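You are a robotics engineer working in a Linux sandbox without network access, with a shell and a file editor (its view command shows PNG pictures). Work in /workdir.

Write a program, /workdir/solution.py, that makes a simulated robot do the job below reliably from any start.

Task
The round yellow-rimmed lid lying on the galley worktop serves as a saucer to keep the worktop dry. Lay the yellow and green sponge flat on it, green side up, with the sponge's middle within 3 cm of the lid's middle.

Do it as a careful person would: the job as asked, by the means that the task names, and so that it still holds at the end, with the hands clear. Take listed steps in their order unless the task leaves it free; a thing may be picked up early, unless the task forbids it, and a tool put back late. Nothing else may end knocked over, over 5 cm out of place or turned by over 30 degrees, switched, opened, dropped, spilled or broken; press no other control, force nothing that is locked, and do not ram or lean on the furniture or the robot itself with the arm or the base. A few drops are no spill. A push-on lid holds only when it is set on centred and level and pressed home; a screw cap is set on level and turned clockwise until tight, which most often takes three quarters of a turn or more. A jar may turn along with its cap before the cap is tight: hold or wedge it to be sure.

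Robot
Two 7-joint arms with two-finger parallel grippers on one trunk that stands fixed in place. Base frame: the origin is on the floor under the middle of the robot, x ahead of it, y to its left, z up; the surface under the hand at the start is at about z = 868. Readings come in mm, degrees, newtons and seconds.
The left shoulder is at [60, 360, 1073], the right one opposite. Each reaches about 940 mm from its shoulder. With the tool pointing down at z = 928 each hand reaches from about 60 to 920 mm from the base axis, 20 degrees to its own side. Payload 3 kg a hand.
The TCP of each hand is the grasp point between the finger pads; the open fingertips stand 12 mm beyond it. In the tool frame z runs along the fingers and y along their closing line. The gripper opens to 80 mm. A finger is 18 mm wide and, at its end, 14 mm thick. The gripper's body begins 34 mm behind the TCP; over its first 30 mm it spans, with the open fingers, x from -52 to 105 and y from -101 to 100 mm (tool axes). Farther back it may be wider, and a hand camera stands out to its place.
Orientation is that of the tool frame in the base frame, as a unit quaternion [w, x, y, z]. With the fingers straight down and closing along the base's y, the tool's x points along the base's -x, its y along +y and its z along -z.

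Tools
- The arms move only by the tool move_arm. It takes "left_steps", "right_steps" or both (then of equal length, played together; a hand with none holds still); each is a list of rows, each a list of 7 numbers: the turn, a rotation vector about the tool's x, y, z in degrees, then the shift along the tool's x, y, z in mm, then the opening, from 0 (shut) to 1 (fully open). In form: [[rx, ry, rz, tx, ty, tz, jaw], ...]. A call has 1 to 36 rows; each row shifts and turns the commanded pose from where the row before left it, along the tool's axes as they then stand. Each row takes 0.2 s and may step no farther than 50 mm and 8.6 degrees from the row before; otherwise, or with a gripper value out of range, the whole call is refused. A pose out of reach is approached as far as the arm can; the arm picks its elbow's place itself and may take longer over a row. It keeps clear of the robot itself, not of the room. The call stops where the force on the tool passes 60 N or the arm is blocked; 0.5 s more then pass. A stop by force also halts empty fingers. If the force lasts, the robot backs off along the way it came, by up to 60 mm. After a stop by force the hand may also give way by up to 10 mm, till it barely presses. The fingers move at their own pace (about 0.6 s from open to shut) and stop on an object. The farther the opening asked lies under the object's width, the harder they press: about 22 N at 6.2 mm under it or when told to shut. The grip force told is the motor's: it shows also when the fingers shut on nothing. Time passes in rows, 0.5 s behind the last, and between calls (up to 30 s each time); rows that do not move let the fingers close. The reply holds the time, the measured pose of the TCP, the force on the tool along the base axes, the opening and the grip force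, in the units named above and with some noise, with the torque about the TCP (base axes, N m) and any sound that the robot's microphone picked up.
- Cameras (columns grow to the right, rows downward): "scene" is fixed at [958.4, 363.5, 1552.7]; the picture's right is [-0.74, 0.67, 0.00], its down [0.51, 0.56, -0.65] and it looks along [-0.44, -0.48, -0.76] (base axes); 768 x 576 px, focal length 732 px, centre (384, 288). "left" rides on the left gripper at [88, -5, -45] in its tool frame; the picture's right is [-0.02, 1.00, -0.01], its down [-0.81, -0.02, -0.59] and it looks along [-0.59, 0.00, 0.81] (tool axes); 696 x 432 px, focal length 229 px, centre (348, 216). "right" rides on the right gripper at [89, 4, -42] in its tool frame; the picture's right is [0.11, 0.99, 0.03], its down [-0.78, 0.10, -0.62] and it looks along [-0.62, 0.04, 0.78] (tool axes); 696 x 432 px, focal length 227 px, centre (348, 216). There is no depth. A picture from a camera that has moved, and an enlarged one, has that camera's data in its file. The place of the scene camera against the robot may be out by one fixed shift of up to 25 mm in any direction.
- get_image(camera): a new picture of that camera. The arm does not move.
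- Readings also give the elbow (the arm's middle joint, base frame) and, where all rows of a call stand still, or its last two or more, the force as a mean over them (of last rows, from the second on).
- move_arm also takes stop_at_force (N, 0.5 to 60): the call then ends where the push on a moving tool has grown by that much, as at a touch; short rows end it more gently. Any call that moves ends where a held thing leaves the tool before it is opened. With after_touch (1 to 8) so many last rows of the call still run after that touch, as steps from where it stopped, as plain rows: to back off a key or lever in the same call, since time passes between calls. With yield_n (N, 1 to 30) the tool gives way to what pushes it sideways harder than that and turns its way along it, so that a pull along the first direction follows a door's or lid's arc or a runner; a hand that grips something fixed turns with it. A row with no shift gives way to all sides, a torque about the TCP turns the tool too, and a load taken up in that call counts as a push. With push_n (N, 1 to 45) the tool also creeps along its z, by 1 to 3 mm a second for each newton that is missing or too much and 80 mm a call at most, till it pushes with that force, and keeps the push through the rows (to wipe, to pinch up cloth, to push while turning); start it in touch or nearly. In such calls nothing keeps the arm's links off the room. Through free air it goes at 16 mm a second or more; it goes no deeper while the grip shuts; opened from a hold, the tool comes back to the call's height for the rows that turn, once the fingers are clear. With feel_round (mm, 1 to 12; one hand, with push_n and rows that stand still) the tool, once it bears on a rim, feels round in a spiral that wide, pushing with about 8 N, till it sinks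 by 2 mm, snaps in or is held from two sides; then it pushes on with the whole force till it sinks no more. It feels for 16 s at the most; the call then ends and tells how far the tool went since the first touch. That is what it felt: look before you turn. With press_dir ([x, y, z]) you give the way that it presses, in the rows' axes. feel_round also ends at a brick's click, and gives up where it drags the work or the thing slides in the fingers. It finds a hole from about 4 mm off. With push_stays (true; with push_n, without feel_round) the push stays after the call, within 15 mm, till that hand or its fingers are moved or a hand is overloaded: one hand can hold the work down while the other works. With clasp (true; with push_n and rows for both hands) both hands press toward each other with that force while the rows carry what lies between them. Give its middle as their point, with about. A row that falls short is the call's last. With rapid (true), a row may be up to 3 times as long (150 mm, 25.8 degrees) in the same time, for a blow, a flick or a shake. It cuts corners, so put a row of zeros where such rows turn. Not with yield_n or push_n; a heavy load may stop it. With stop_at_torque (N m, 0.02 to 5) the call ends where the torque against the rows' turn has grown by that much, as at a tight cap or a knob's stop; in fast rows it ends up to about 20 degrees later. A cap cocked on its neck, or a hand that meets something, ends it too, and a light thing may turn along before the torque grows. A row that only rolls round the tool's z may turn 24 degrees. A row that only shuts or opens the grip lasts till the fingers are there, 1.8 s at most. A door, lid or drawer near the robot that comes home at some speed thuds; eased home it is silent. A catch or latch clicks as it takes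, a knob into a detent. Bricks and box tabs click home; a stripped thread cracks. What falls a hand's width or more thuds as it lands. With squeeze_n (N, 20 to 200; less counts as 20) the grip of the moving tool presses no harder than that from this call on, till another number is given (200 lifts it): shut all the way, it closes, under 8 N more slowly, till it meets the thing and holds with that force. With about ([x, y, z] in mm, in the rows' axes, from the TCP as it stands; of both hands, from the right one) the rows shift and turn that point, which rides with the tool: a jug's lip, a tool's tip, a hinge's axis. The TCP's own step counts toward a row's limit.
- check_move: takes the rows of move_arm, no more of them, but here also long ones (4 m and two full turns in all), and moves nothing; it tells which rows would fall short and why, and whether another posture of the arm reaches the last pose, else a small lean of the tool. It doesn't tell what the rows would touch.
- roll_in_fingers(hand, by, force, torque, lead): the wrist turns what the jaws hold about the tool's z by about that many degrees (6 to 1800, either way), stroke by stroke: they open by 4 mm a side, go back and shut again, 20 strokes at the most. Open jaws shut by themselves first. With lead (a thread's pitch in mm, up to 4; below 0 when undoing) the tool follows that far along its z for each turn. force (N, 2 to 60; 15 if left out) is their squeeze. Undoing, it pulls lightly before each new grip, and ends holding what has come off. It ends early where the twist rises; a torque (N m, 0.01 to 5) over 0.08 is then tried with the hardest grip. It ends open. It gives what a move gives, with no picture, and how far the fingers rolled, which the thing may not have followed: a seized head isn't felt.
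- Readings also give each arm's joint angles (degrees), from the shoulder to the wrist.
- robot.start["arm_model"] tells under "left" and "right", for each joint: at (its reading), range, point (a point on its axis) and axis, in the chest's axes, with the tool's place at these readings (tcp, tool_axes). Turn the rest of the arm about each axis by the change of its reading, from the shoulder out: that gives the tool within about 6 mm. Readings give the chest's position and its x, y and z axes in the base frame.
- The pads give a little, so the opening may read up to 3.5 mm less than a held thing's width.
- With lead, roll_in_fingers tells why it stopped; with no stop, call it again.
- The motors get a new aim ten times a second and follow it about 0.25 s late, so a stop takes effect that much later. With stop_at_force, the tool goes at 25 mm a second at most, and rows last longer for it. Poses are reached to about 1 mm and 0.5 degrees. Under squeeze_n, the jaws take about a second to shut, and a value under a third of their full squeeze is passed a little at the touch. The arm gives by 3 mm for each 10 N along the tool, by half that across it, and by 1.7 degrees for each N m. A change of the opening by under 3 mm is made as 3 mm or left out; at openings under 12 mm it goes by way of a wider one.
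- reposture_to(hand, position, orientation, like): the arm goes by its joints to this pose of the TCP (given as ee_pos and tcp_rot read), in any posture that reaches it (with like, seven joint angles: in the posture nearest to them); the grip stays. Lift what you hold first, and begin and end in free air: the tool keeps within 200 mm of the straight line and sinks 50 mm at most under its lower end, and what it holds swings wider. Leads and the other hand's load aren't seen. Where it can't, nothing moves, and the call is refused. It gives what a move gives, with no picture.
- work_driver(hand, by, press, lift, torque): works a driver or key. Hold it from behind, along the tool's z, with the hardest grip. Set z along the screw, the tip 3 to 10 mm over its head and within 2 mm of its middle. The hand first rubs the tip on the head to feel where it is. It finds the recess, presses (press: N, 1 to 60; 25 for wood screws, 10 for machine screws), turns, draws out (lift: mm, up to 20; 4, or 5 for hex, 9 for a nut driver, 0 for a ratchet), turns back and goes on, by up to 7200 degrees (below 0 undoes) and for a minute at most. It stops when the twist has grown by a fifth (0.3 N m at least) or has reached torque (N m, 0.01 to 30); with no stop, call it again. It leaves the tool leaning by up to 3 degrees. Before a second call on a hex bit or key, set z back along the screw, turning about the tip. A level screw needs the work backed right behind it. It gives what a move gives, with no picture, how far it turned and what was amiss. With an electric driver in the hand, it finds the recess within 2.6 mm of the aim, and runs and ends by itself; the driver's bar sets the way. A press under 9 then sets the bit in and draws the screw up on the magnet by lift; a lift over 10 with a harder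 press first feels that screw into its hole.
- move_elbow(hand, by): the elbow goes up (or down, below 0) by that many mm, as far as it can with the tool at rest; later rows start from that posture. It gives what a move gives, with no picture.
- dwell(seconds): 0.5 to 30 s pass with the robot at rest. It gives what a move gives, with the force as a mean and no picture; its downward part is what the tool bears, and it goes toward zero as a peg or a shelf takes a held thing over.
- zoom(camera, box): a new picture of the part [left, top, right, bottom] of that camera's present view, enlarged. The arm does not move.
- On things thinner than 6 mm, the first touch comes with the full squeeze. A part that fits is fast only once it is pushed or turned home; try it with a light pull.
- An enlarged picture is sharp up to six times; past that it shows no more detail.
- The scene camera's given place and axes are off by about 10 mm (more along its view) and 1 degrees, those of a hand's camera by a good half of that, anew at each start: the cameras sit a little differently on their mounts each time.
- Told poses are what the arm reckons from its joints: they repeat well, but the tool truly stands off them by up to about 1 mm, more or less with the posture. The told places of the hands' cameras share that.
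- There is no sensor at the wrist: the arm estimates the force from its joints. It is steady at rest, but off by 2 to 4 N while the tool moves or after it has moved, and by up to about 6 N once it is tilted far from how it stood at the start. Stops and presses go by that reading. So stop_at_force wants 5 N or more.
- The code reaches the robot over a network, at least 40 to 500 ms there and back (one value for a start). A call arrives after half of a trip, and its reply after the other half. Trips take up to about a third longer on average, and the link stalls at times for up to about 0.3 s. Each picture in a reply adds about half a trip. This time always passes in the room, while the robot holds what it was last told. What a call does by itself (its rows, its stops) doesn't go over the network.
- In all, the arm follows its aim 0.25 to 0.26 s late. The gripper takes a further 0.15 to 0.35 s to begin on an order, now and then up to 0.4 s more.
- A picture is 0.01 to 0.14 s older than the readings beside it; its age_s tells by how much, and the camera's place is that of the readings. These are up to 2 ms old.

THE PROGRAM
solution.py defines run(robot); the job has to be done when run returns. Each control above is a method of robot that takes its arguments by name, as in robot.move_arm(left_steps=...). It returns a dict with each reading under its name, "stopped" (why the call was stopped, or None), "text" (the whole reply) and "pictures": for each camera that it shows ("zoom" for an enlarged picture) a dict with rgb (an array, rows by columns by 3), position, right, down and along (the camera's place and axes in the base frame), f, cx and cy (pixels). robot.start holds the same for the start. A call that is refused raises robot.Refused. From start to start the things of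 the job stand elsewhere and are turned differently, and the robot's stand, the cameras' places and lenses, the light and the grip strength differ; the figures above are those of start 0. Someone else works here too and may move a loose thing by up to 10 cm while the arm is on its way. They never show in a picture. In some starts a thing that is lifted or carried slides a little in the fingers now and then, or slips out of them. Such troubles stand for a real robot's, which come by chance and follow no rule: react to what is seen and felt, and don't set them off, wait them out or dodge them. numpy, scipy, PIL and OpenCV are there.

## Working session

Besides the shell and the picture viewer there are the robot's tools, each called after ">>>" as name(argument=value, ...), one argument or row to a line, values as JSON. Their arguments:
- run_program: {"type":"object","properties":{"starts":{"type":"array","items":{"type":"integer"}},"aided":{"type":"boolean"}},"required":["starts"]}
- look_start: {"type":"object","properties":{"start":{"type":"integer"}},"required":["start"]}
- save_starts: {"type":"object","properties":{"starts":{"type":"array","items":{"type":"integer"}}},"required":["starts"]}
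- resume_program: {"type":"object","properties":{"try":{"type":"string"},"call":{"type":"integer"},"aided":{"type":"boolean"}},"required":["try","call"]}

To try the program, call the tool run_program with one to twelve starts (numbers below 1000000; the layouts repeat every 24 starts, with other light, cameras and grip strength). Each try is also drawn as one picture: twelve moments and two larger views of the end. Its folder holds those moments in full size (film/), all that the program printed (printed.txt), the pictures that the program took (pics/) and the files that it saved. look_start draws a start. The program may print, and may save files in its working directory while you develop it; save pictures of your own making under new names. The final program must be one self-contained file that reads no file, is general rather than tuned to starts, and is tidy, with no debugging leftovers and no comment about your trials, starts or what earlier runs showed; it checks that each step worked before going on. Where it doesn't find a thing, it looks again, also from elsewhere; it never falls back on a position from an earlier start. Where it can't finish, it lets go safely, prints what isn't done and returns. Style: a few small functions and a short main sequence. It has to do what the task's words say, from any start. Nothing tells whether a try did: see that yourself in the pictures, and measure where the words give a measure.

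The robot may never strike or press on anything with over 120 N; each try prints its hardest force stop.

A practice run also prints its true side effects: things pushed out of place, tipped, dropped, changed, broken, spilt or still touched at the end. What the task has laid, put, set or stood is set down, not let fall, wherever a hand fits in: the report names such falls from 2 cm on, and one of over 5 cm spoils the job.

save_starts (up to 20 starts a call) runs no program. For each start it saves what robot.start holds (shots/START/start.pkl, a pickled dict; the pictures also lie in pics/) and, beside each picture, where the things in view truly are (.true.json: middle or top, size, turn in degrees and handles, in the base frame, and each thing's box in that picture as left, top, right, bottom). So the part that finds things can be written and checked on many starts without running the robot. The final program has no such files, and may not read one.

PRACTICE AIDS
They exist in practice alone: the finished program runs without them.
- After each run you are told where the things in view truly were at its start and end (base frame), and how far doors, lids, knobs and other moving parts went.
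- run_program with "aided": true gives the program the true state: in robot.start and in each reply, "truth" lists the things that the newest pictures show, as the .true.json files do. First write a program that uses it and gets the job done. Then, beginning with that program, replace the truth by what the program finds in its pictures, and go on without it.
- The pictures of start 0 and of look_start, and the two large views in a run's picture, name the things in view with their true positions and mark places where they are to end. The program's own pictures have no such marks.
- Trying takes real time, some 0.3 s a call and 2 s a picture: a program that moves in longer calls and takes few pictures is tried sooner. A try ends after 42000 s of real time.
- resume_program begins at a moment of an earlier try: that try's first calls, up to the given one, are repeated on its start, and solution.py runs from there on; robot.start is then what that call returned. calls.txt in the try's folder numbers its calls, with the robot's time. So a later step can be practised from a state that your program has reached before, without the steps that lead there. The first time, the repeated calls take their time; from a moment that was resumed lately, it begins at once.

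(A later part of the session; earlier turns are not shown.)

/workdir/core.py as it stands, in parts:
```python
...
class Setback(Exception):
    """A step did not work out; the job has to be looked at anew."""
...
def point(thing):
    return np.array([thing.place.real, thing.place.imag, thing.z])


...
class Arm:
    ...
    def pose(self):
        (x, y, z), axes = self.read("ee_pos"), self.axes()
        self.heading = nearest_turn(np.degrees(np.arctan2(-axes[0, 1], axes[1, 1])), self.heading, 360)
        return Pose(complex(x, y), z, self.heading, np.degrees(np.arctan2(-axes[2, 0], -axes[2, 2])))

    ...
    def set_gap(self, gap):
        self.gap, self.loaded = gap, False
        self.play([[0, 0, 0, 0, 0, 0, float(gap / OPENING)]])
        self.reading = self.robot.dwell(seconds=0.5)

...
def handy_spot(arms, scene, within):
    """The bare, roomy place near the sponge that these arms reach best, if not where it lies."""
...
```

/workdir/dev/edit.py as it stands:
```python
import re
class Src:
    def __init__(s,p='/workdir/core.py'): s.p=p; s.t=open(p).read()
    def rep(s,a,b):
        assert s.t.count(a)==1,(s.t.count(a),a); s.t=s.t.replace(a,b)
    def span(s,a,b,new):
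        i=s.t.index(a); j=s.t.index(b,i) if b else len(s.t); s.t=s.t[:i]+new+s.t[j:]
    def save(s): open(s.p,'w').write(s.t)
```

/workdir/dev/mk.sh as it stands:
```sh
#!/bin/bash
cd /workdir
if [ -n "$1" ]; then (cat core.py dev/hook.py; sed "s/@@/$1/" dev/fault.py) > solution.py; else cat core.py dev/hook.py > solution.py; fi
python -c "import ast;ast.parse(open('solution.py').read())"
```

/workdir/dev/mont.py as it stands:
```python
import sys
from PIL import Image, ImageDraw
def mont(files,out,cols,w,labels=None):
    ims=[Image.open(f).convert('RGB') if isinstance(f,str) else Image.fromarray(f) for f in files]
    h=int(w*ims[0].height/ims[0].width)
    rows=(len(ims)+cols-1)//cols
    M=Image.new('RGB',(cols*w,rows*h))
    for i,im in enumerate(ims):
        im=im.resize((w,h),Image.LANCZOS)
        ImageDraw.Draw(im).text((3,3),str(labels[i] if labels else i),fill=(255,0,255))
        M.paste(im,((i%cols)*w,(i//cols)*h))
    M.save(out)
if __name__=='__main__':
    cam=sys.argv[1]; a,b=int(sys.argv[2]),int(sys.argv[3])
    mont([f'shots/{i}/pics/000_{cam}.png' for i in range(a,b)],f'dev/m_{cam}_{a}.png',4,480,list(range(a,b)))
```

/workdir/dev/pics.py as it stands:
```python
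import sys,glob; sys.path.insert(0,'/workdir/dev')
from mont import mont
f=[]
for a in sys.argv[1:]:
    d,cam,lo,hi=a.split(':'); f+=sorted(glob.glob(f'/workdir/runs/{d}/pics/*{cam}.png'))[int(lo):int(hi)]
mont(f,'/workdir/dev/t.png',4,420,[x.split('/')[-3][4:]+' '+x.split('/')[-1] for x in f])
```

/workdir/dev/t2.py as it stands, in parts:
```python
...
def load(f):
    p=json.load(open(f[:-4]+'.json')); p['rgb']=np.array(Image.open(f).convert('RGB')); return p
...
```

>>> run_program(
  starts=[300009,300010,300011,300012,300013,300016,300018,300019,24,25,26,27],
  aided=true,
)

```text
start 300009: the program ran to its end; ended at 101 s after 59 calls; force stops 0; side effects: none; picture: runs/010_start300009/film.png
truly, at the start (base frame, mm): sponge middle [600.0, 125.0, 874.0]; lid middle [741.0, 38.0, 863.0], turned 94.0 degrees; mug middle [625.0, -159.0, 904.0], turned 125.0 degrees; water jug middle [770.0, -426.0, 958.0], turned -122.0 degrees; spray bottle middle [797.0, 522.0, 995.0], turned -77.0 degrees; top galley unit drawer middle [716.0, 348.0, 746.0], slid to 0.0 (shut 0.0, open 373.0)
truly, at the end (base frame, mm): sponge middle [736.0, 41.0, 883.0]; lid middle [741.0, 38.0, 863.0], turned 94.0 degrees; mug middle [625.0, -159.0, 904.0], turned 125.0 degrees; water jug middle [770.0, -426.0, 958.0], turned -122.0 degrees; spray bottle trigger middle [789.0, 559.0, 1087.0], turned to -0.0 degrees (shut 0.0, open 20.0)
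truly, parts that move: top galley unit drawer slides from 0 (shut) to 373 (open) mm: 0 at the start, 0 to 0 on the way, 0 at the end; spray bottle trigger turns from 0 (shut) to 20 (open) degrees: -0 at the start, -0 to -0 on the way, -0 at the end; second galley unit drawer slides from 0 (shut) to 373 (open) mm: 0 at the start, 0 to 0 on the way, 0 at the end
fault D
Setback: the sponge slipped out of the fingers.
Done: the sponge lies green side up on the lid, 6 mm from its middle.

start 300010: the program ran to its end; ended at 86 s after 57 calls; force stops 0; side effects: none; picture: runs/010_start300010/film.png
truly, at the start (base frame, mm): sponge middle [861.0, 44.0, 958.0]; lid middle [779.0, -93.0, 946.0], turned 85.0 degrees; mug middle [701.0, -379.0, 991.0], turned 174.0 degrees; spray bottle middle [894.0, 352.0, 1078.0], turned -133.0 degrees; spray bottle trigger middle [920.0, 379.0, 1169.0], turned to -0.0 degrees (shut 0.0, open 20.0); water jug middle [753.0, -559.0, 1050.0], turned -157.0 degrees
truly, at the end (base frame, mm): sponge middle [777.0, -91.0, 968.0]; lid middle [779.0, -92.0, 946.0], turned 85.0 degrees; mug middle [701.0, -379.0, 991.0], turned 174.0 degrees; water jug middle [753.0, -559.0, 1050.0], turned -157.0 degrees
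truly, parts that move: spray bottle trigger turns from 0 (shut) to 20 (open) degrees: -0 at the start, -0 to -0 on the way, -0 at the end; top galley unit drawer slides from 0 (shut) to 410 (open) mm: 0 at the start, 0 to 0 on the way, 0 at the end; second galley unit drawer slides from 0 (shut) to 410 (open) mm: 0 at the start, 0 to 0 on the way, 0 at the end
fault G
fault by (-5+31j)
Done: the sponge lies green side up on the lid, 1 mm from its middle.

start 300011: the program ran to its end; ended at 81 s after 60 calls; force stops 0; side effects: none; picture: runs/010_start300011/film.png
truly, at the start (base frame, mm): sponge middle [723.0, 249.0, 931.0]; lid middle [748.0, -90.0, 920.0], turned 83.0 degrees; mug middle [593.0, -406.0, 963.0], turned -178.0 degrees; top galley unit drawer middle [785.0, 247.0, 792.0], slid to 0.0 (shut 0.0, open 406.0); spray bottle middle [969.0, 363.0, 1058.0], turned -55.0 degrees
truly, at the end (base frame, mm): sponge middle [746.0, -88.0, 941.0]; lid middle [748.0, -89.0, 920.0], turned 84.0 degrees; mug middle [593.0, -406.0, 963.0], turned -178.0 degrees; water jug middle [691.0, -543.0, 1023.0], turned -90.0 degrees
truly, parts that move: top galley unit drawer slides from 0 (shut) to 406 (open) mm: 0 at the start, 0 to 0 on the way, 0 at the end; spray bottle trigger turns from 0 (shut) to 20 (open) degrees: -0 at the start, -0 to -0 on the way, -0 at the end; second galley unit drawer slides from 0 (shut) to 406 (open) mm: 0 at the start, 0 to 0 on the way, 0 at the end; third galley unit drawer slides from 0 (shut) to 406 (open) mm: 0 at the start, 0 to 0 on the way, 0 at the end
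fault G
fault by (42-16j)
Setback: the left arm fell short of its goal.
Done: the sponge lies green side up on the lid, 2 mm from its middle.

start 300012: the program ran to its end; ended at 68 s after 57 calls; force stops 0; side effects: none; picture: runs/010_start300012/film.png
truly, at the start (base frame, mm): sponge middle [612.0, 302.0, 984.0]; lid middle [727.0, 4.0, 972.0], turned 92.0 degrees; mug middle [819.0, -236.0, 1018.0], turned 158.0 degrees; spray bottle trigger middle [899.0, 502.0, 1205.0], turned to -0.0 degrees (shut 0.0, open 20.0); spray bottle middle [890.0, 464.0, 1109.0], turned -104.0 degrees
truly, at the end (base frame, mm): sponge middle [731.0, 7.0, 994.0]; lid middle [727.0, 4.0, 972.0], turned 92.0 degrees
truly, parts that move: spray bottle trigger turns from 0 (shut) to 20 (open) degrees: -0 at the start, -0 to -0 on the way, -0 at the end; top galley unit drawer slides from 0 (shut) to 420 (open) mm: 0 at the start, 0 to 0 on the way, 0 at the end; second galley unit drawer slides from 0 (shut) to 420 (open) mm: 0 at the start, 0 to 0 on the way, 0 at the end
fault E
Done: the sponge lies green side up on the lid, 6 mm from its middle.

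start 300013: the program ran to its end; ended at 71 s after 56 calls; force stops 0; side effects: none; picture: runs/010_start300013/film.png
truly, at the start (base frame, mm): sponge middle [570.0, 322.0, 869.0]; lid middle [726.0, 44.0, 858.0], turned 94.0 degrees; mug middle [686.0, -152.0, 899.0], turned -180.0 degrees; water jug middle [857.0, -281.0, 954.0], turned -124.0 degrees; spray bottle trigger middle [806.0, 515.0, 1067.0], turned to -0.0 degrees (shut 0.0, open 20.0); spray bottle middle [840.0, 510.0, 982.0], turned -9.0 degrees
truly, at the end (base frame, mm): sponge middle [725.0, 46.0, 879.0]; lid middle [726.0, 44.0, 858.0], turned 94.0 degrees; mug middle [686.0, -152.0, 899.0], turned -180.0 degrees; spray bottle trigger middle [806.0, 515.0, 1067.0], turned to -0.0 degrees (shut 0.0, open 20.0)
truly, parts that move: spray bottle trigger turns from 0 (shut) to 20 (open) degrees: -0 at the start, -0 to -0 on the way, -0 at the end; top galley unit drawer slides from 0 (shut) to 378 (open) mm: 0 at the start, 0 to 0 on the way, 0 at the end; second galley unit drawer slides from 0 (shut) to 378 (open) mm: 0 at the start, 0 to 0 on the way, 0 at the end; third galley unit drawer slides from 0 (shut) to 378 (open) mm: 0 at the start, 0 to 0 on the way, 0 at the end
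fault E
Done: the sponge lies green side up on the lid, 2 mm from its middle.

start 300016: the program ran to its end; ended at 91 s after 58 calls; force stops 0; side effects: none; picture: runs/010_start300016/film.png
truly, at the start (base frame, mm): sponge middle [822.0, 76.0, 857.0]; lid middle [796.0, -102.0, 847.0], turned 87.0 degrees; mug middle [657.0, -388.0, 887.0], turned 164.0 degrees; water jug middle [681.0, -542.0, 942.0], turned -153.0 degrees; spray bottle middle [945.0, 349.0, 968.0], turned -100.0 degrees
truly, at the end (base frame, mm): sponge middle [797.0, -97.0, 866.0]; lid middle [795.0, -103.0, 847.0], turned 87.0 degrees; mug middle [657.0, -388.0, 887.0], turned 164.0 degrees; water jug middle [681.0, -542.0, 942.0], turned -153.0 degrees
truly, parts that move: spray bottle trigger turns from 0 (shut) to 20 (open) degrees: -0 at the start, -0 to -0 on the way, -0 at the end; top galley unit drawer slides from 0 (shut) to 374 (open) mm: 0 at the start, 0 to 0 on the way, 0 at the end; second galley unit drawer slides from 0 (shut) to 374 (open) mm: 0 at the start, 0 to 0 on the way, 0 at the end; third galley unit drawer slides from 0 (shut) to 374 (open) mm: 0 at the start, 0 to 0 on the way, 0 at the end
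fault E
Done: the sponge lies green side up on the lid, 8 mm from its middle.

start 300018: the program ran to its end; ended at 89 s after 59 calls; force stops 0; side effects: none; picture: runs/010_start300018/film.png
truly, at the start (base frame, mm): sponge middle [627.0, 323.0, 855.0]; lid middle [736.0, 15.0, 844.0], turned 95.0 degrees; spray bottle trigger middle [834.0, 439.0, 1049.0], turned to -0.0 degrees (shut 0.0, open 20.0); mug middle [814.0, -248.0, 885.0], turned 157.0 degrees; spray bottle middle [834.0, 405.0, 965.0], turned -90.0 degrees; top galley unit drawer middle [708.0, 325.0, 727.0], slid to 0.0 (shut 0.0, open 372.0)
truly, at the end (base frame, mm): sponge middle [740.0, 18.0, 864.0]; lid middle [736.0, 15.0, 844.0], turned 95.0 degrees; spray bottle trigger middle [834.0, 439.0, 1049.0], turned to -0.0 degrees (shut 0.0, open 20.0); spray bottle middle [834.0, 405.0, 965.0], turned -90.0 degrees
truly, parts that move: spray bottle trigger turns from 0 (shut) to 20 (open) degrees: -0 at the start, -0 to -0 on the way, -0 at the end; top galley unit drawer slides from 0 (shut) to 372 (open) mm: 0 at the start, 0 to 0 on the way, 0 at the end; second galley unit drawer slides from 0 (shut) to 372 (open) mm: 0 at the start, 0 to 0 on the way, 0 at the end; third galley unit drawer slides from 0 (shut) to 372 (open) mm: 0 at the start, 0 to 0 on the way, 0 at the end
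fault D
Setback: the sponge slipped out of the fingers.
Done: the sponge lies green side up on the lid, 5 mm from its middle.

start 300019: the program ran to its end; ended at 77 s after 55 calls; force stops 0; side effects: none; picture: runs/010_start300019/film.png
truly, at the start (base frame, mm): sponge middle [658.0, 156.0, 863.0]; lid middle [775.0, -33.0, 852.0], turned 92.0 degrees; mug middle [826.0, -326.0, 892.0], turned 136.0 degrees; water jug middle [961.0, -467.0, 947.0], turned -76.0 degrees; spray bottle trigger middle [910.0, 447.0, 1062.0], turned to -0.0 degrees (shut 0.0, open 20.0); top galley unit drawer middle [763.0, 277.0, 735.0], slid to 0.0 (shut 0.0, open 372.0); spray bottle middle [910.0, 413.0, 976.0], turned -89.0 degrees
truly, at the end (base frame, mm): sponge middle [775.0, -33.0, 872.0]; lid middle [775.0, -33.0, 852.0], turned 92.0 degrees
truly, parts that move: spray bottle trigger turns from 0 (shut) to 20 (open) degrees: -0 at the start, -0 to -0 on the way, -0 at the end; top galley unit drawer slides from 0 (shut) to 372 (open) mm: 0 at the start, 0 to 0 on the way, 0 at the end; second galley unit drawer slides from 0 (shut) to 372 (open) mm: 0 at the start, 0 to 0 on the way, 0 at the end; third galley unit drawer slides from 0 (shut) to 372 (open) mm: 0 at the start, 0 to 0 on the way, 0 at the end
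fault E
Done: the sponge lies green side up on the lid, 1 mm from its middle.

start 24: the program ran to its end; ended at 177 s after 111 calls; force stops 0; side effects: sponge tipped; picture: runs/010_start24/film.png
truly, at the start (base frame, mm): sponge middle [789.0, 149.0, 883.0]; lid middle [730.0, -96.0, 872.0], turned 83.0 degrees; mug middle [631.0, -330.0, 913.0], turned 74.0 degrees; water jug middle [598.0, -493.0, 968.0], turned -93.0 degrees; top galley unit drawer middle [767.0, 219.0, 753.0], slid to 0.0 (shut 0.0, open 379.0); spray bottle middle [975.0, 305.0, 1000.0], turned -111.0 degrees
truly, at the end (base frame, mm): sponge middle [735.0, 213.0, 899.0]; lid middle [730.0, -96.0, 872.0], turned 83.0 degrees; water jug middle [598.0, -493.0, 968.0], turned -93.0 degrees; mug middle [631.0, -330.0, 913.0], turned 74.0 degrees
truly, parts that move: top galley unit drawer slides from 0 (shut) to 379 (open) mm: 0 at the start, 0 to 0 on the way, 0 at the end; spray bottle trigger turns from 0 (shut) to 20 (open) degrees: -0 at the start, -0 to -0 on the way, -0 at the end; second galley unit drawer slides from 0 (shut) to 379 (open) mm: 0 at the start, 0 to 0 on the way, 0 at the end; third galley unit drawer slides from 0 (shut) to 379 (open) mm: 0 at the start, 0 to 0 on the way, 0 at the end
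fault F
Setback: the sponge is not where it was.
Setback: the sponge is not where it was.
Setback: the sponge is not where it was.
Setback: the sponge is not where it was.
Setback: the sponge is not where it was.
Setback: the sponge is not where it was.
Setback: the sponge is not where it was.
Not done: the sponge is not seen lying green side up on the middle of the lid.

start 25: the program ran to its end; ended at 70 s after 61 calls; force stops 0; side effects: none; picture: runs/010_start25/film.png
truly, at the start (base frame, mm): sponge middle [699.0, 214.0, 936.0]; lid middle [733.0, -95.0, 924.0], turned 88.0 degrees; mug middle [721.0, -395.0, 968.0], turned -175.0 degrees; top galley unit drawer middle [741.0, 244.0, 796.0], slid to 0.0 (shut 0.0, open 406.0)
truly, at the end (base frame, mm): sponge middle [727.0, -102.0, 945.0]; lid middle [733.0, -96.0, 924.0], turned 88.0 degrees; mug middle [721.0, -395.0, 968.0], turned -175.0 degrees
truly, parts that move: top galley unit drawer slides from 0 (shut) to 406 (open) mm: 0 at the start, 0 to 0 on the way, 0 at the end; spray bottle trigger turns from 0 (shut) to 20 (open) degrees: -0 at the start, -0 to -0 on the way, -0 at the end; second galley unit drawer slides from 0 (shut) to 406 (open) mm: 0 at the start, 0 to 0 on the way, 0 at the end; third galley unit drawer slides from 0 (shut) to 406 (open) mm: 0 at the start, 0 to 0 on the way, 0 at the end
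fault D
Setback: the sponge slipped out of the fingers.
Done: the sponge lies green side up on the lid, 9 mm from its middle.

start 26: the program ran to its end; ended at 73 s after 60 calls; force stops 0; side effects: none; picture: runs/010_start26/film.png
truly, at the start (base frame, mm): sponge middle [658.0, 232.0, 873.0]; lid middle [748.0, -44.0, 862.0], turned 92.0 degrees; spray bottle middle [849.0, 427.0, 993.0], turned -100.0 degrees; mug middle [802.0, -261.0, 903.0], turned 135.0 degrees; top galley unit drawer middle [735.0, 272.0, 743.0], slid to 0.0 (shut 0.0, open 378.0)
truly, at the end (base frame, mm): sponge middle [748.0, -42.0, 882.0]; lid middle [748.0, -44.0, 862.0], turned 92.0 degrees; spray bottle trigger middle [855.0, 463.0, 1083.0], turned to -0.0 degrees (shut 0.0, open 20.0); mug middle [802.0, -261.0, 903.0], turned 135.0 degrees
truly, parts that move: top galley unit drawer slides from 0 (shut) to 378 (open) mm: 0 at the start, 0 to 0 on the way, 0 at the end; spray bottle trigger turns from 0 (shut) to 20 (open) degrees: -0 at the start, -0 to -0 on the way, -0 at the end; second galley unit drawer slides from 0 (shut) to 378 (open) mm: 0 at the start, 0 to 0 on the way, 0 at the end; third galley unit drawer slides from 0 (shut) to 378 (open) mm: 0 at the start, 0 to 0 on the way, 0 at the end
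fault D
Setback: the sponge slipped out of the fingers.
Done: the sponge lies green side up on the lid, 2 mm from its middle.

start 27: the program ran to its end; ended at 67 s after 55 calls; force stops 0; side effects: none; picture: runs/010_start27/film.png
truly, at the start (base frame, mm): sponge middle [562.0, 210.0, 857.0]; lid middle [713.0, 62.0, 846.0], turned 97.0 degrees; mug middle [675.0, -161.0, 886.0], turned 130.0 degrees; top galley unit drawer middle [675.0, 370.0, 729.0], slid to 0.0 (shut 0.0, open 371.0); spray bottle middle [792.0, 544.0, 960.0], turned -35.0 degrees
truly, at the end (base frame, mm): sponge middle [711.0, 59.0, 866.0]; lid middle [713.0, 62.0, 846.0], turned 97.0 degrees; mug middle [675.0, -161.0, 886.0], turned 130.0 degrees; water jug middle [798.0, -285.0, 940.0], turned -66.0 degrees; spray bottle trigger middle [765.0, 562.0, 1039.0], turned to -0.0 degrees (shut 0.0, open 20.0)
truly, parts that move: top galley unit drawer slides from 0 (shut) to 371 (open) mm: 0 at the start, 0 to 0 on the way, 0 at the end; spray bottle trigger turns from 0 (shut) to 20 (open) degrees: -0 at the start, -0 to -0 on the way, -0 at the end; second galley unit drawer slides from 0 (shut) to 371 (open) mm: 0 at the start, 0 to 0 on the way, 0 at the end; third galley unit drawer slides from 0 (shut) to 371 (open) mm: 0 at the start, 0 to 0 on the way, 0 at the end
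fault F
Done: the sponge lies green side up on the lid, 3 mm from its middle.
```

```bash
cd /workdir && for s in 24 27; do grep -v see_camera runs/010_start$s/log.txt | sed 's/ j \[.*el \[[^]]*\]//' | cut -c1-200 | sed -n 1,32p; echo; done; python dev/pics.py 010_start24:left:1:9
```

```text
mv 1.6 l [470, 300, 1157] gap 80.0 0.1 Fz 0.9  
mv 3.7 r [470, -300, 1158] gap 80.0 0.0 Fz -0.3  
see_known_lid Lid(731.7-93.0j,869.2,59.2)true [730.0, -96.0, 872.0] 
see_known_lid Lid(735.3-93.3j,869.2,59.2)true [730.0, -96.0, 872.0] 
survey 864.4 Lid(733.5-93.1j,869.2,59.2) true [730.0, -96.0, 872.0]  Sponge(794.4+154.3j,892.2,27.2,91.5,62.9) true [789.0, 149.0, 883.0] 898.0
FAULT F
plan_pull ('Pose(784.8+157.2j,901.2,0.0,0.0)', np.complex128(-104+31j))
mv 6.5 l [470, 300, 1186] gap 80.0 0.1 Fz 1.1  
mv 9.5 l [771, 220, 1182] gap 80.0 0.1 Fz 0.7  
mv 11.5 l [784, 217, 977] gap 80.0 0.1 Fz 2.0  
mv 13.9 l [785, 157, 975] gap 80.0 0.0 Fz 2.0  
measure_sponge Sponge(790.4+148.6j,892.6,25.5,93.4,63.1)true [789.0, 149.0, 883.0] 898.0
mv 16.0 l [785, 158, 975] gap 13.7 0.0 Fz 1.9  
mv 18.4 l [780, 152, 932] gap 13.7 0.0 Fz 1.6  
mv 20.4 l [782, 151, 906] gap 13.7 0.1 Fz 9.6  
mv 25.2 l [686, 180, 900] gap 13.7 0.1 Fz 5.0   |sponge->[722, 164, 906]
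mv 26.4 l [676, 183, 900] gap 13.7 0.0 Fz 4.0   |sponge->[717, 166, 906]
mv 28.1 l [676, 182, 928] gap 13.7 0.1 Fz 0.4   |sponge->[735, 213, 899]
mv 29.9 l [676, 182, 928] gap 80.0 0.2 Fz 0.2  
mv 32.6 l [676, 182, 1002] gap 80.0 0.0 Fz 0.5  
mv 34.7 l [677, 182, 1185] gap 80.0 0.1 Fz 1.4  
mv 37.6 l [471, 300, 1184] gap 80.0 0.0 Fz 1.7  
mv 39.8 l [470, 300, 1185] gap 80.0 0.1 Fz 0.2  
mv 40.8 r [470, -300, 1184] gap 80.0 0.0 Fz 0.3  
see_known_lid Lid(731.2-92.9j,869.2,59.2)true [730.0, -96.0, 872.0] 
survey 864.4 Lid(731.2-92.9j,869.2,59.2) true [730.0, -96.0, 872.0]  Sponge(730.9+220.8j,892.2,68.8,96.0,69.7) true [735.0, 213.0, 899.0] 930.0
plan_carry Plan(left,68.8,10.0,0.0,0.0,None)
mv 45.2 l [469, 300, 1185] gap 80.0 0.1 Fz 1.6  
mv 48.2 l [669, 230, 1184] gap 80.0 0.1 Fz -0.2  
mv 50.5 l [670, 230, 961] gap 80.0 0.1 Fz 1.0  
SETBACK measure_sponge the sponge is not where it was
mv 52.5 l [666, 218, 1034] gap 80.0 0.1 Fz 0.2  

mv 1.3 l [469, 300, 1114] gap 80.0 0.0 Fz -1.2  
mv 3.6 r [470, -300, 1113] gap 80.0 0.1 Fz -1.7  
see_known_lid Lid(714.0+58.2j,846.6,58.0)true [713.0, 62.0, 846.0] 
see_known_lid Lid(706.8+57.7j,846.6,58.0)true [713.0, 62.0, 846.0] 
survey 842.0 Lid(710.4+58.0j,846.6,58.0) true [713.0, 62.0, 846.0]  Sponge(561.7+206.5j,869.2,78.2,88.1,59.6) true [562.0, 210.0, 857.0] 872.0
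FAULT F
plan_pull ('Pose(562.0+216.5j,878.2,0.0,0.0)', np.complex128(3+103j))
mv 5.5 l [470, 301, 1162] gap 80.0 0.1 Fz -2.2  
mv 6.7 l [562, 275, 1162] gap 80.0 0.0 Fz 1.1  
mv 8.4 l [562, 277, 954] gap 80.0 0.0 Fz 1.1  
mv 9.6 l [562, 217, 953] gap 80.0 0.0 Fz 0.2  
measure_sponge Sponge(563.0+208.8j,867.4,78.4,89.6,63.6)true [562.0, 210.0, 857.0] 872.0
mv 11.2 l [562, 216, 953] gap 14.2 0.1 Fz -0.8  
mv 13.3 l [563, 219, 906] gap 14.2 0.0 Fz 1.3  
mv 15.1 l [564, 218, 881] gap 14.2 0.0 Fz 8.3  
mv 19.6 l [567, 314, 877] gap 14.2 0.0 Fz 8.8   |sponge->[566, 300, 856]
mv 20.4 l [567, 320, 877] gap 14.2 0.1 Fz 8.2   |sponge->[566, 305, 856]
mv 21.2 l [566, 322, 902] gap 14.2 0.1 Fz 0.4   |sponge->[565, 309, 857]
mv 22.0 l [567, 320, 908] gap 14.2 0.1 Fz 0.6  
mv 23.6 l [567, 320, 908] gap 80.0 0.0 Fz 0.6  
mv 25.9 l [566, 320, 982] gap 80.0 0.0 Fz -0.3  
mv 27.7 l [567, 320, 1163] gap 80.0 0.0 Fz -0.3  
mv 28.9 l [470, 299, 1162] gap 80.0 0.0 Fz -1.0  
mv 30.1 l [470, 300, 1162] gap 80.0 0.0 Fz -1.0  
mv 31.1 r [470, -300, 1162] gap 80.0 0.0 Fz -1.9  
see_known_lid Lid(714.9+58.0j,846.6,58.0)true [713.0, 62.0, 846.0] 
see_known_lid Lid(707.1+59.5j,846.6,58.0)true [713.0, 62.0, 846.0] 
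survey 842.0 Lid(711.0+58.8j,846.6,58.0) true [713.0, 62.0, 846.0]  Sponge(564.6+306.8j,869.2,79.5,89.0,60.7) true [565.0, 309.0, 857.0] 872.0
plan_carry Plan(left,79.5,0.0,0.0,0.0,None)
mv 34.9 l [470, 300, 1163] gap 80.0 0.1 Fz 0.6  
mv 35.9 l [506, 318, 1161] gap 80.0 0.1 Fz 0.0  
mv 37.9 l [505, 318, 939] gap 80.0 0.0 Fz 0.2  
```

View /workdir/dev/t.png

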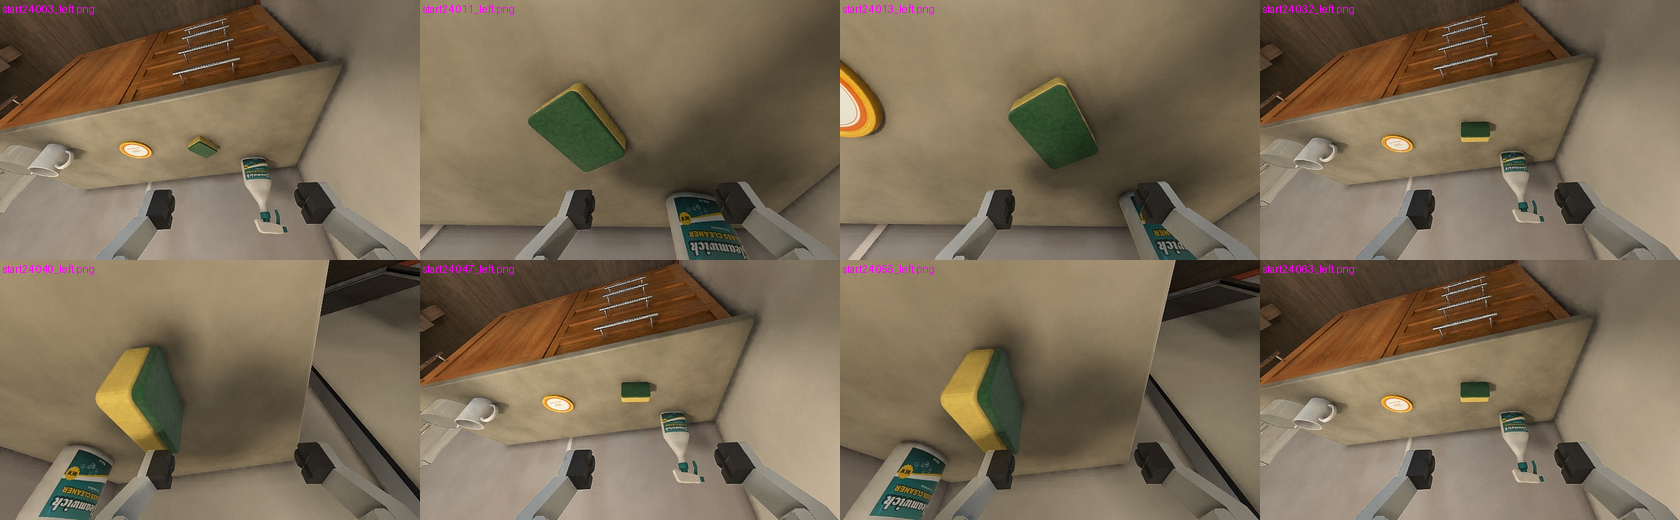

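```bash
cd /workdir && cat > dev/e11.py <<'E'
import sys; sys.path.insert(0,'/workdir/dev')
from edit import Src
s=Src()
s.rep('''            if stopped and "left the tool" not in stopped:
                raise Setback(f"the {self.name} arm {stopped}")
            if np.linalg.norm(point(self.pose()) - point(goal)) < 5 and abs(self.heading - goal.heading) < 3:
                return
''','''            if np.linalg.norm(point(self.pose()) - point(goal)) < 5 and abs(self.heading - goal.heading) < 3:
                return
            if stopped and "left the tool" not in stopped:
                raise Setback(f"the {self.name} arm {stopped}")
''')
s.rep('''    for _ in range(4):
        here =''','''    for tolerance in (12, 15, 20, 25):
        here =''')
s.rep("if abs(lid.place - scene.lid.place) < 12:","if abs(lid.place - scene.lid.place) < tolerance:")
s.rep('''"""An arm, the pose in which its shut fingertips dent the sponge, and the shift to a handier place."""''',
'''"""An arm, the pose in which its fingertips dent the sponge's rear half, and a shift to a handier place."""''')
s.rep("handy_spot([arm], scene, 110)","handy_spot([arm], scene, 70)")
s.rep("scene.sponge.place + 10 * shift / abs(shift)","scene.sponge.place - 8 * shift / abs(shift)")
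s.rep("under the shut fingertips","under the fingertips")
s.rep("arm.set_gap(14)","arm.set_gap(24)")
s.save()
E
python dev/e11.py; cat > dev/t9.py <<'E'
import re,glob,sys
for f in sorted(glob.glob(sys.argv[1]+'/log.txt')):
    o=[]
    for l in open(f):
        m=re.match(r'see_known_lid (None|Lid\((\S+?),.*\))true \[(\S+), (\S+),',l)
        if m: o.append('-' if m[1]=='None' else str(round(abs(complex(m[2])-complex(float(m[3]),float(m[4]))))))
        elif l.startswith('survey'): o.append('S')
        elif l.startswith('carry'): o.append('C')
    print(f[5:-8],' '.join(o))
E
python dev/t9.py 'runs/0[01][079]_*'; dev/mk.sh F
```

```text
007_start240009 8 4 S - 4 C 10 5 S
007_start240014 5 7 S - 5 C 4 8 S
007_start240018 4 3 S 6 C 5 4 S
007_start240021 3 2 S - - 4 C 2 2 S
007_start240022 4 10 S 9 8 C 3 5 S
007_start480003 4 1 S - 5 C 4 5 S
007_start480015 4 6 S 4 C 6 8 S
007_start480020 3 S 2 C 2 2 S
007_start720013 7 3 S 6 C 7 3 S
007_start720023 8 3 S 8 2 S 8 4 S 8 4 S 8 3 S 8 2 S 7 2 S 7 3 S 7 3 S
007_start960001 5 5 S 3 C 4 4 S
007_start960016 3 10 S 7 C 2 8 S
009_start300001 7 2 S - 9 1 C 10 1 S
009_start300002 5 6 S 4 6 S 9 C 4 5 S
009_start300003 9 15 S 3 4 C 10 16 S
009_start300004 1 2 S 1 2 S 5 C 2 2 S
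009_start300005 6 6 S 6 8 C 7 2 S
009_start300006 18 17 S 15 10 C 19 19 S
009_start300007 1 4 S 2 3 S 4 C 1 4 S
009_start300008 4 5 S 4 4 S 1 C 3 6 S
009_start300014 12 11 S - 9 - - 11 - 10 - - 8 14 12 S - 11 C 14 13 S
009_start300015 2 2 S 3 3 S 5 C 3 4 S
009_start300017 4 6 S 3 6 S 3 C 3 7 S
009_start720023 12 4 S - 12 9 C 12 4 S
010_start24 3 6 S 3 S 3 S 3 S 4 S 4 S 3 S 3 S 3 S
010_start25 3 10 S 4 10 S - 1 C 4 11 S
010_start26 3 2 S 3 3 S 7 C 3 5 S
010_start27 4 8 S 4 6 S - 6 C 5 6 S
010_start300009 7 8 S 9 4 S - 4 C 7 5 S
010_start300010 2 7 S 1 C 4 8 S 6 C 1 9 S
010_start300011 3 3 S 3 C 3 3 S 4 C 3 5 S
010_start300012 7 4 S C 7 5 S 5 C 7 2 S
010_start300013 3 3 S C 2 4 S - 5 C 4 5 S
010_start300016 5 6 S C 5 6 S - 7 C 6 5 S
010_start300018 9 2 S 9 1 S - 1 C 9 1 S
010_start300019 4 9 S C 6 9 S 6 C 3 10 S
```

>>> run_program(
  starts=[24,38,21,20,34,16,17,22],
  aided=true,
)

```text
start 24: the program ran to its end; ended at 80 s after 53 calls; force stops 0; side effects: none; picture: runs/011_start24/film.png
truly, at the start (base frame, mm): sponge middle [789.0, 149.0, 883.0]; lid middle [730.0, -96.0, 872.0], turned 83.0 degrees; mug middle [631.0, -330.0, 913.0], turned 74.0 degrees; water jug middle [598.0, -493.0, 968.0], turned -93.0 degrees; top galley unit drawer middle [767.0, 219.0, 753.0], slid to 0.0 (shut 0.0, open 379.0); spray bottle middle [975.0, 305.0, 1000.0], turned -111.0 degrees
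truly, at the end (base frame, mm): sponge middle [734.0, -94.0, 892.0]; lid middle [730.0, -96.0, 872.0], turned 83.0 degrees; water jug middle [598.0, -493.0, 968.0], turned -93.0 degrees; mug middle [631.0, -330.0, 913.0], turned 74.0 degrees
truly, parts that move: top galley unit drawer slides from 0 (shut) to 379 (open) mm: 0 at the start, 0 to 0 on the way, 0 at the end; spray bottle trigger turns from 0 (shut) to 20 (open) degrees: -0 at the start, -0 to -0 on the way, -0 at the end; second galley unit drawer slides from 0 (shut) to 379 (open) mm: 0 at the start, 0 to 0 on the way, 0 at the end; third galley unit drawer slides from 0 (shut) to 379 (open) mm: 0 at the start, 0 to 0 on the way, 0 at the end
fault F
Done: the sponge lies green side up on the lid, 6 mm from its middle.

start 38: the program ran to its end; ended at 77 s after 55 calls; force stops 0; side effects: none; picture: runs/011_start38/film.png
truly, at the start (base frame, mm): sponge middle [930.0, 82.0, 977.0]; lid middle [760.0, -67.0, 965.0], turned 88.0 degrees; mug middle [827.0, -374.0, 1011.0], turned 115.0 degrees; spray bottle trigger middle [942.0, 395.0, 1210.0], turned to -0.0 degrees (shut 0.0, open 20.0); spray bottle middle [915.0, 364.0, 1110.0], turned -131.0 degrees
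truly, at the end (base frame, mm): sponge middle [758.0, -70.0, 987.0]; lid middle [760.0, -67.0, 965.0], turned 88.0 degrees
truly, parts that move: spray bottle trigger turns from 0 (shut) to 20 (open) degrees: -0 at the start, -0 to -0 on the way, -0 at the end; top galley unit drawer slides from 0 (shut) to 423 (open) mm: 0 at the start, 0 to 0 on the way, 0 at the end; second galley unit drawer slides from 0 (shut) to 423 (open) mm: 0 at the start, 0 to 0 on the way, 0 at the end
fault F
Done: the sponge lies green side up on the lid, 6 mm from its middle.

start 21: the program ran to its end; ended at 83 s after 54 calls; force stops 0; side effects: none; picture: runs/011_start21/film.png
truly, at the start (base frame, mm): sponge middle [939.0, 144.0, 969.0]; lid middle [770.0, -135.0, 957.0], turned 91.0 degrees
truly, at the end (base frame, mm): sponge middle [771.0, -135.0, 979.0]; lid middle [770.0, -135.0, 957.0], turned 91.0 degrees
truly, parts that move: spray bottle trigger turns from 0 (shut) to 20 (open) degrees: -0 at the start, -0 to -0 on the way, -0 at the end; top galley unit drawer slides from 0 (shut) to 414 (open) mm: 0 at the start, 0 to 0 on the way, 0 at the end; second galley unit drawer slides from 0 (shut) to 414 (open) mm: 0 at the start, 0 to 0 on the way, 0 at the end
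fault F
Setback: the left arm stopped in row 13 (left hand): the arm was blocked; the commanded pose is now the measured one.
Setback: the left arm stopped in row 14 (left hand): the arm was blocked; the commanded pose is now the measured one.
Done: the sponge lies green side up on the lid, 2 mm from its middle.

start 20: the program ran to its end; ended at 76 s after 54 calls; force stops 0; side effects: none; picture: runs/011_start20/film.png
truly, at the start (base frame, mm): sponge middle [865.0, 363.0, 935.0]; lid middle [786.0, 80.0, 923.0], turned 97.0 degrees; mug middle [818.0, -265.0, 967.0], turned 82.0 degrees
truly, at the end (base frame, mm): sponge middle [780.0, 78.0, 945.0]; lid middle [786.0, 80.0, 923.0], turned 97.0 degrees; mug middle [818.0, -265.0, 967.0], turned 82.0 degrees
truly, parts that move: spray bottle trigger turns from 0 (shut) to 20 (open) degrees: -0 at the start, -0 to -0 on the way, -0 at the end; top galley unit drawer slides from 0 (shut) to 405 (open) mm: 0 at the start, 0 to 0 on the way, 0 at the end; second galley unit drawer slides from 0 (shut) to 405 (open) mm: 0 at the start, 0 to 0 on the way, 0 at the end
fault F
Done: the sponge lies green side up on the lid, 4 mm from its middle.

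start 34: the program ran to its end; ended at 90 s after 55 calls; force stops 0; side effects: none; picture: runs/011_start34/film.png
truly, at the start (base frame, mm): sponge middle [861.0, 44.0, 958.0]; lid middle [779.0, -93.0, 946.0], turned 85.0 degrees; mug middle [701.0, -379.0, 991.0], turned 174.0 degrees; water jug middle [753.0, -559.0, 1050.0], turned -157.0 degrees
truly, at the end (base frame, mm): sponge middle [779.0, -97.0, 968.0]; lid middle [779.0, -93.0, 946.0], turned 85.0 degrees; mug middle [701.0, -379.0, 991.0], turned 174.0 degrees
truly, parts that move: spray bottle trigger turns from 0 (shut) to 20 (open) degrees: -0 at the start, -0 to -0 on the way, -0 at the end; top galley unit drawer slides from 0 (shut) to 410 (open) mm: 0 at the start, 0 to 0 on the way, 0 at the end; second galley unit drawer slides from 0 (shut) to 410 (open) mm: 0 at the start, 0 to 0 on the way, 0 at the end
fault F
Done: the sponge lies green side up on the lid, 4 mm from its middle.

start 16: the program ran to its end; ended at 85 s after 56 calls; force stops 0; side effects: none; picture: runs/011_start16/film.png
truly, at the start (base frame, mm): sponge middle [822.0, 76.0, 857.0]; lid middle [796.0, -102.0, 847.0], turned 87.0 degrees; mug middle [657.0, -388.0, 887.0], turned 164.0 degrees; water jug middle [681.0, -542.0, 942.0], turned -153.0 degrees; top galley unit drawer middle [811.0, 210.0, 729.0], slid to 0.0 (shut 0.0, open 374.0); spray bottle middle [945.0, 349.0, 968.0], turned -100.0 degrees
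truly, at the end (base frame, mm): sponge middle [792.0, -101.0, 866.0]; lid middle [796.0, -102.0, 847.0], turned 87.0 degrees; mug middle [657.0, -388.0, 887.0], turned 164.0 degrees; water jug middle [681.0, -542.0, 942.0], turned -153.0 degrees
truly, parts that move: top galley unit drawer slides from 0 (shut) to 374 (open) mm: 0 at the start, 0 to 0 on the way, 0 at the end; spray bottle trigger turns from 0 (shut) to 20 (open) degrees: -0 at the start, -0 to -0 on the way, -0 at the end; second galley unit drawer slides from 0 (shut) to 374 (open) mm: 0 at the start, 0 to 0 on the way, 0 at the end; third galley unit drawer slides from 0 (shut) to 374 (open) mm: 0 at the start, 0 to 0 on the way, 0 at the end
fault F
Done: the sponge lies green side up on the lid, 7 mm from its middle.

start 17: the program ran to its end; ended at 74 s after 55 calls; force stops 0; side effects: none; picture: runs/011_start17/film.png
truly, at the start (base frame, mm): sponge middle [813.0, 50.0, 972.0]; lid middle [772.0, -92.0, 960.0], turned 86.0 degrees; mug middle [684.0, -369.0, 1005.0], turned 141.0 degrees; spray bottle trigger middle [943.0, 442.0, 1185.0], turned to -0.0 degrees (shut 0.0, open 20.0); spray bottle middle [923.0, 411.0, 1092.0], turned -122.0 degrees; water jug middle [693.0, -581.0, 1066.0], turned -149.0 degrees
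truly, at the end (base frame, mm): sponge middle [770.0, -90.0, 982.0]; lid middle [772.0, -92.0, 960.0], turned 86.0 degrees; mug middle [684.0, -369.0, 1005.0], turned 141.0 degrees; water jug middle [693.0, -581.0, 1066.0], turned -149.0 degrees
truly, parts that move: spray bottle trigger turns from 0 (shut) to 20 (open) degrees: -0 at the start, -0 to -0 on the way, -0 at the end; top galley unit drawer slides from 0 (shut) to 420 (open) mm: 0 at the start, 0 to 0 on the way, 0 at the end; second galley unit drawer slides from 0 (shut) to 420 (open) mm: 0 at the start, 0 to 0 on the way, 0 at the end
fault F
Done: the sponge lies green side up on the lid, 3 mm from its middle.

start 22: the program ran to its end; ended at 72 s after 53 calls; force stops 0; side effects: none; picture: runs/011_start22/film.png
truly, at the start (base frame, mm): sponge middle [808.0, 100.0, 976.0]; lid middle [741.0, -114.0, 964.0], turned 87.0 degrees; mug middle [712.0, -274.0, 1010.0], turned 127.0 degrees; water jug middle [847.0, -476.0, 1071.0], turned -137.0 degrees; spray bottle middle [895.0, 323.0, 1095.0], turned -29.0 degrees; top galley unit drawer middle [759.0, 240.0, 830.0], slid to 0.0 (shut 0.0, open 425.0)
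truly, at the end (base frame, mm): sponge middle [740.0, -113.0, 986.0]; lid middle [741.0, -114.0, 964.0], turned 87.0 degrees; mug middle [712.0, -274.0, 1010.0], turned 127.0 degrees; spray bottle trigger middle [863.0, 341.0, 1186.0], turned to -0.0 degrees (shut 0.0, open 20.0)
truly, parts that move: top galley unit drawer slides from 0 (shut) to 425 (open) mm: 0 at the start, 0 to 0 on the way, 0 at the end; spray bottle trigger turns from 0 (shut) to 20 (open) degrees: -0 at the start, -0 to -0 on the way, -0 at the end; second galley unit drawer slides from 0 (shut) to 425 (open) mm: 0 at the start, 0 to 0 on the way, 0 at the end
fault F
Done: the sponge lies green side up on the lid, 2 mm from its middle.
```

```bash
cd /workdir && grep -v see_camera runs/011_start21/log.txt | cut -c1-250 | sed -n 1,50p; python - <<'E'
import pickle
s=pickle.load(open('/workdir/shots/21/start.pkl','rb')); print(s['arm_model']['left']['range'])
E
```

```text
mv 1.5 l [470, 300, 1308] gap 80.0 0.0 Fz 0.6 j [8, -33, 0, 120, 2, 78, -8] el [-42, 373, 1383]  
mv 3.1 r [470, -300, 1309] gap 80.0 0.1 Fz -1.1 j [14, -33, -5, 120, -1, 78, -5] el [-39, -392, 1383]  
see_known_lid Lid(771.3-135.1j,956.0,63.2)true [770.0, -135.0, 957.0] 
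see_known_lid Lid(775.4-133.9j,956.0,63.2)true [770.0, -135.0, 957.0] 
survey 950.9 Lid(773.4-134.5j,956.0,63.2) true [770.0, -135.0, 957.0]  Sponge(945.6+147.1j,980.6,28.5,98.3,67.0) true [939.0, 144.0, 969.0] 985.0
FAULT F
plan_pull ('Pose(950.9+153.1j,989.6,-170.0,-52.0)', np.complex128(-46-52j))
mv 8.7 l [470, 300, 1272] gap 80.0 0.0 Fz 2.3 j [38, -27, -22, 114, -10, 91, -152] el [18, 432, 1389]  
mv 12.3 l [880, 91, 1270] gap 80.0 0.1 Fz 1.2 j [33, 45, -23, 45, -12, 48, -143] el [310, 238, 1245]  
mv 14.3 l [904, 84, 1038] gap 80.0 0.1 Fz 1.4 j [36, 55, -29, 63, -17, 23, -128] el [325, 213, 1196]  
mv 15.8 l [892, 143, 1035] gap 80.0 0.2 Fz 0.7 j [35, 48, -29, 76, -20, 15, -129] el [314, 229, 1232]  
measure_sponge Sponge(942.1+145.0j,981.5,27.4,100.1,68.3)true [939.0, 144.0, 969.0] 985.0
mv 17.3 l [892, 143, 1035] gap 23.7 0.1 Fz 0.4 j [35, 48, -29, 76, -20, 15, -129] el [314, 230, 1232]  
mv 19.7 l [948, 151, 1020] gap 23.7 0.1 Fz 0.0 j [25, 61, -21, 51, -16, 24, -136] el [358, 255, 1156]  
mv 21.5 l [947, 150, 994] gap 23.7 0.3 Fz 6.1 j [26, 64, -23, 52, -17, 21, -133] el [360, 252, 1145]  
mv 25.0 l [902, 101, 991] gap 23.7 0.1 Fz 8.5 j [37, 57, -31, 67, -18, 16, -126] el [328, 211, 1186]   |sponge->[898, 100, 969]
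mv 26.0 l [901, 100, 1016] gap 23.7 0.1 Fz 1.1 j [36, 54, -29, 67, -18, 19, -128] el [325, 216, 1198]   |sponge->[896, 97, 969]
mv 26.9 l [902, 102, 1022] gap 23.7 0.0 Fz -0.1 j [37, 54, -30, 68, -18, 18, -127] el [323, 215, 1201]  
mv 28.5 l [902, 102, 1021] gap 79.7 0.1 Fz -0.1 j [37, 54, -30, 67, -18, 18, -127] el [323, 215, 1201]  
mv 30.9 l [844, 91, 1067] gap 79.7 0.0 Fz 1.0 j [47, 41, -36, 85, -24, 16, -122] el [272, 205, 1268]  
mv 32.8 l [843, 91, 1271] gap 79.7 0.0 Fz 0.7 j [41, 33, -28, 66, -17, 40, -138] el [261, 238, 1299]  
mv 36.2 l [476, 295, 1269] gap 79.7 0.1 Fz 2.0 j [46, -29, -27, 115, -14, 89, -149] el [25, 449, 1385] stopped in row 13 (left hand): the arm was blocked; the commanded pose is now the measured one 
mv 40.9 l [470, 300, 1271] gap 79.7 0.1 Fz 2.1 j [13, -34, -4, 126, -1, 73, -5] el [-47, 390, 1380]  
mv 42.0 r [470, -300, 1270] gap 80.0 0.1 Fz 0.4 j [14, -34, -5, 126, -1, 73, -5] el [-46, -393, 1380]  
see_known_lid Lid(772.1-134.0j,956.0,63.2)true [770.0, -135.0, 957.0] 
see_known_lid Lid(774.7-134.2j,956.0,63.2)true [770.0, -135.0, 957.0] 
survey 950.9 Lid(773.4-134.1j,956.0,63.2) true [770.0, -135.0, 957.0]  Sponge(900.2+99.3j,980.6,26.1,98.1,67.4) true [896.0, 97.0, 969.0] 985.0
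plan_carry Plan(left,-153.9,-40.0,-24.0,0.0,None)
mv 47.0 l [470, 300, 1271] gap 79.7 0.0 Fz 0.5 j [42, -28, -25, 114, -11, 92, -135] el [22, 440, 1387]  
mv 49.9 l [808, 121, 1271] gap 79.7 0.1 Fz 1.0 j [40, 33, -27, 57, -15, 64, -130] el [264, 238, 1297]  
mv 52.0 l [808, 122, 1033] gap 79.7 0.1 Fz 1.3 j [44, 37, -29, 87, -23, 35, -114] el [266, 218, 1283]  
mv 53.3 l [835, 68, 1033] gap 79.7 0.1 Fz 0.5 j [41, 46, -25, 70, -20, 43, -115] el [292, 202, 1239]  
measure_sponge Sponge(897.0+98.0j,981.3,25.5,100.3,68.4)true [896.0, 97.0, 969.0] 985.0
mv 54.5 l [852, 76, 1006] gap 79.7 0.1 Fz -1.0 j [39, 50, -24, 66, -19, 42, -116] el [308, 204, 1217]  
mv 56.8 l [876, 88, 977] gap 79.7 0.0 Fz 0.4 j [35, 56, -23, 59, -18, 41, -117] el [328, 210, 1184]  
mv 58.1 l [876, 88, 977] gap 45.3 7.1 Fz 2.2 j [35, 56, -23, 60, -18, 41, -117] el [328, 210, 1184] stopped in row 1 (left hand): the held thing left the tool; the commanded pose is now the measured one 
mv 60.5 l [875, 88, 1005] gap 45.0 6.2 Fz -0.4 j [35, 54, -22, 59, -18, 44, -118] el [325, 213, 1195]   |sponge->[895, 97, 995]
mv 64.0 l [750, -138, 1007] gap 45.0 6.1 Fz 0.9 j [50, 52, -18, 61, -24, 46, -113] el [269, 146, 1205]   |sponge->[771, -135, 996]
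see_known_lid Nonetrue [770.0, -135.0, 957.0] 
see_known_lid Lid(772.6-134.5j,956.0,63.2)true [770.0, -135.0, 957.0] 
mv 65.3 l [750, -139, 1006] gap 45.0 6.1 Fz 1.1 j [50, 52, -18, 60, -24, 46, -113] el [269, 146, 1204]  
carry Pose(749.8-138.5j,986.4,-169.6,-40.0)
mv 67.2 l [750, -139, 987] gap 45.3 6.9 Fz 4.2 j [52, 54, -20, 62, -22, 43, -113] el [268, 141, 1198]   |sponge->[771, -135, 979]
mv 68.4 l [750, -138, 984] gap 80.0 0.0 Fz 1.5 j [52, 54, -20, 62, -22, 43, -113] el [269, 142, 1198]  
mv 71.0 l [703, -147, 1042] gap 80.0 0.1 Fz 1.1 j [57, 43, -21, 72, -25, 46, -111] el [233, 149, 1252]  
mv 73.1 l [682, -131, 1271] gap 80.0 0.1 Fz 0.1 j [54, 38, -17, 46, -21, 72, -125] el [232, 167, 1273]  
mv 76.7 l [477, 280, 1268] gap 80.0 0.0 Fz 2.4 j [48, -29, -28, 115, -14, 89, -146] el [30, 452, 1385] stopped in row 14 (left hand): the arm was blocked; the commanded pose is now the measured one 
mv 81.3 l [471, 300, 1271] gap 80.0 0.1 Fz 1.8 j [15, -35, -5, 127, -2, 73, -5] el [-46, 396, 1380]  
mv 82.2 r [470, -300, 1271] gap 80.0 0.1 Fz 0.1 j [14, -34, -4, 126, -1, 73, -5] el [-46, -392, 1380]  
see_known_lid Lid(772.3-134.3j,956.0,63.2)true [770.0, -135.0, 957.0] 
[[-164.0, 164.0], [-99.0, 99.0], [-164.0, 164.0], [6.0, 174.0], [-164.0, 164.0], [-33.0, 179.0], [-209.0, 119.0]]
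```

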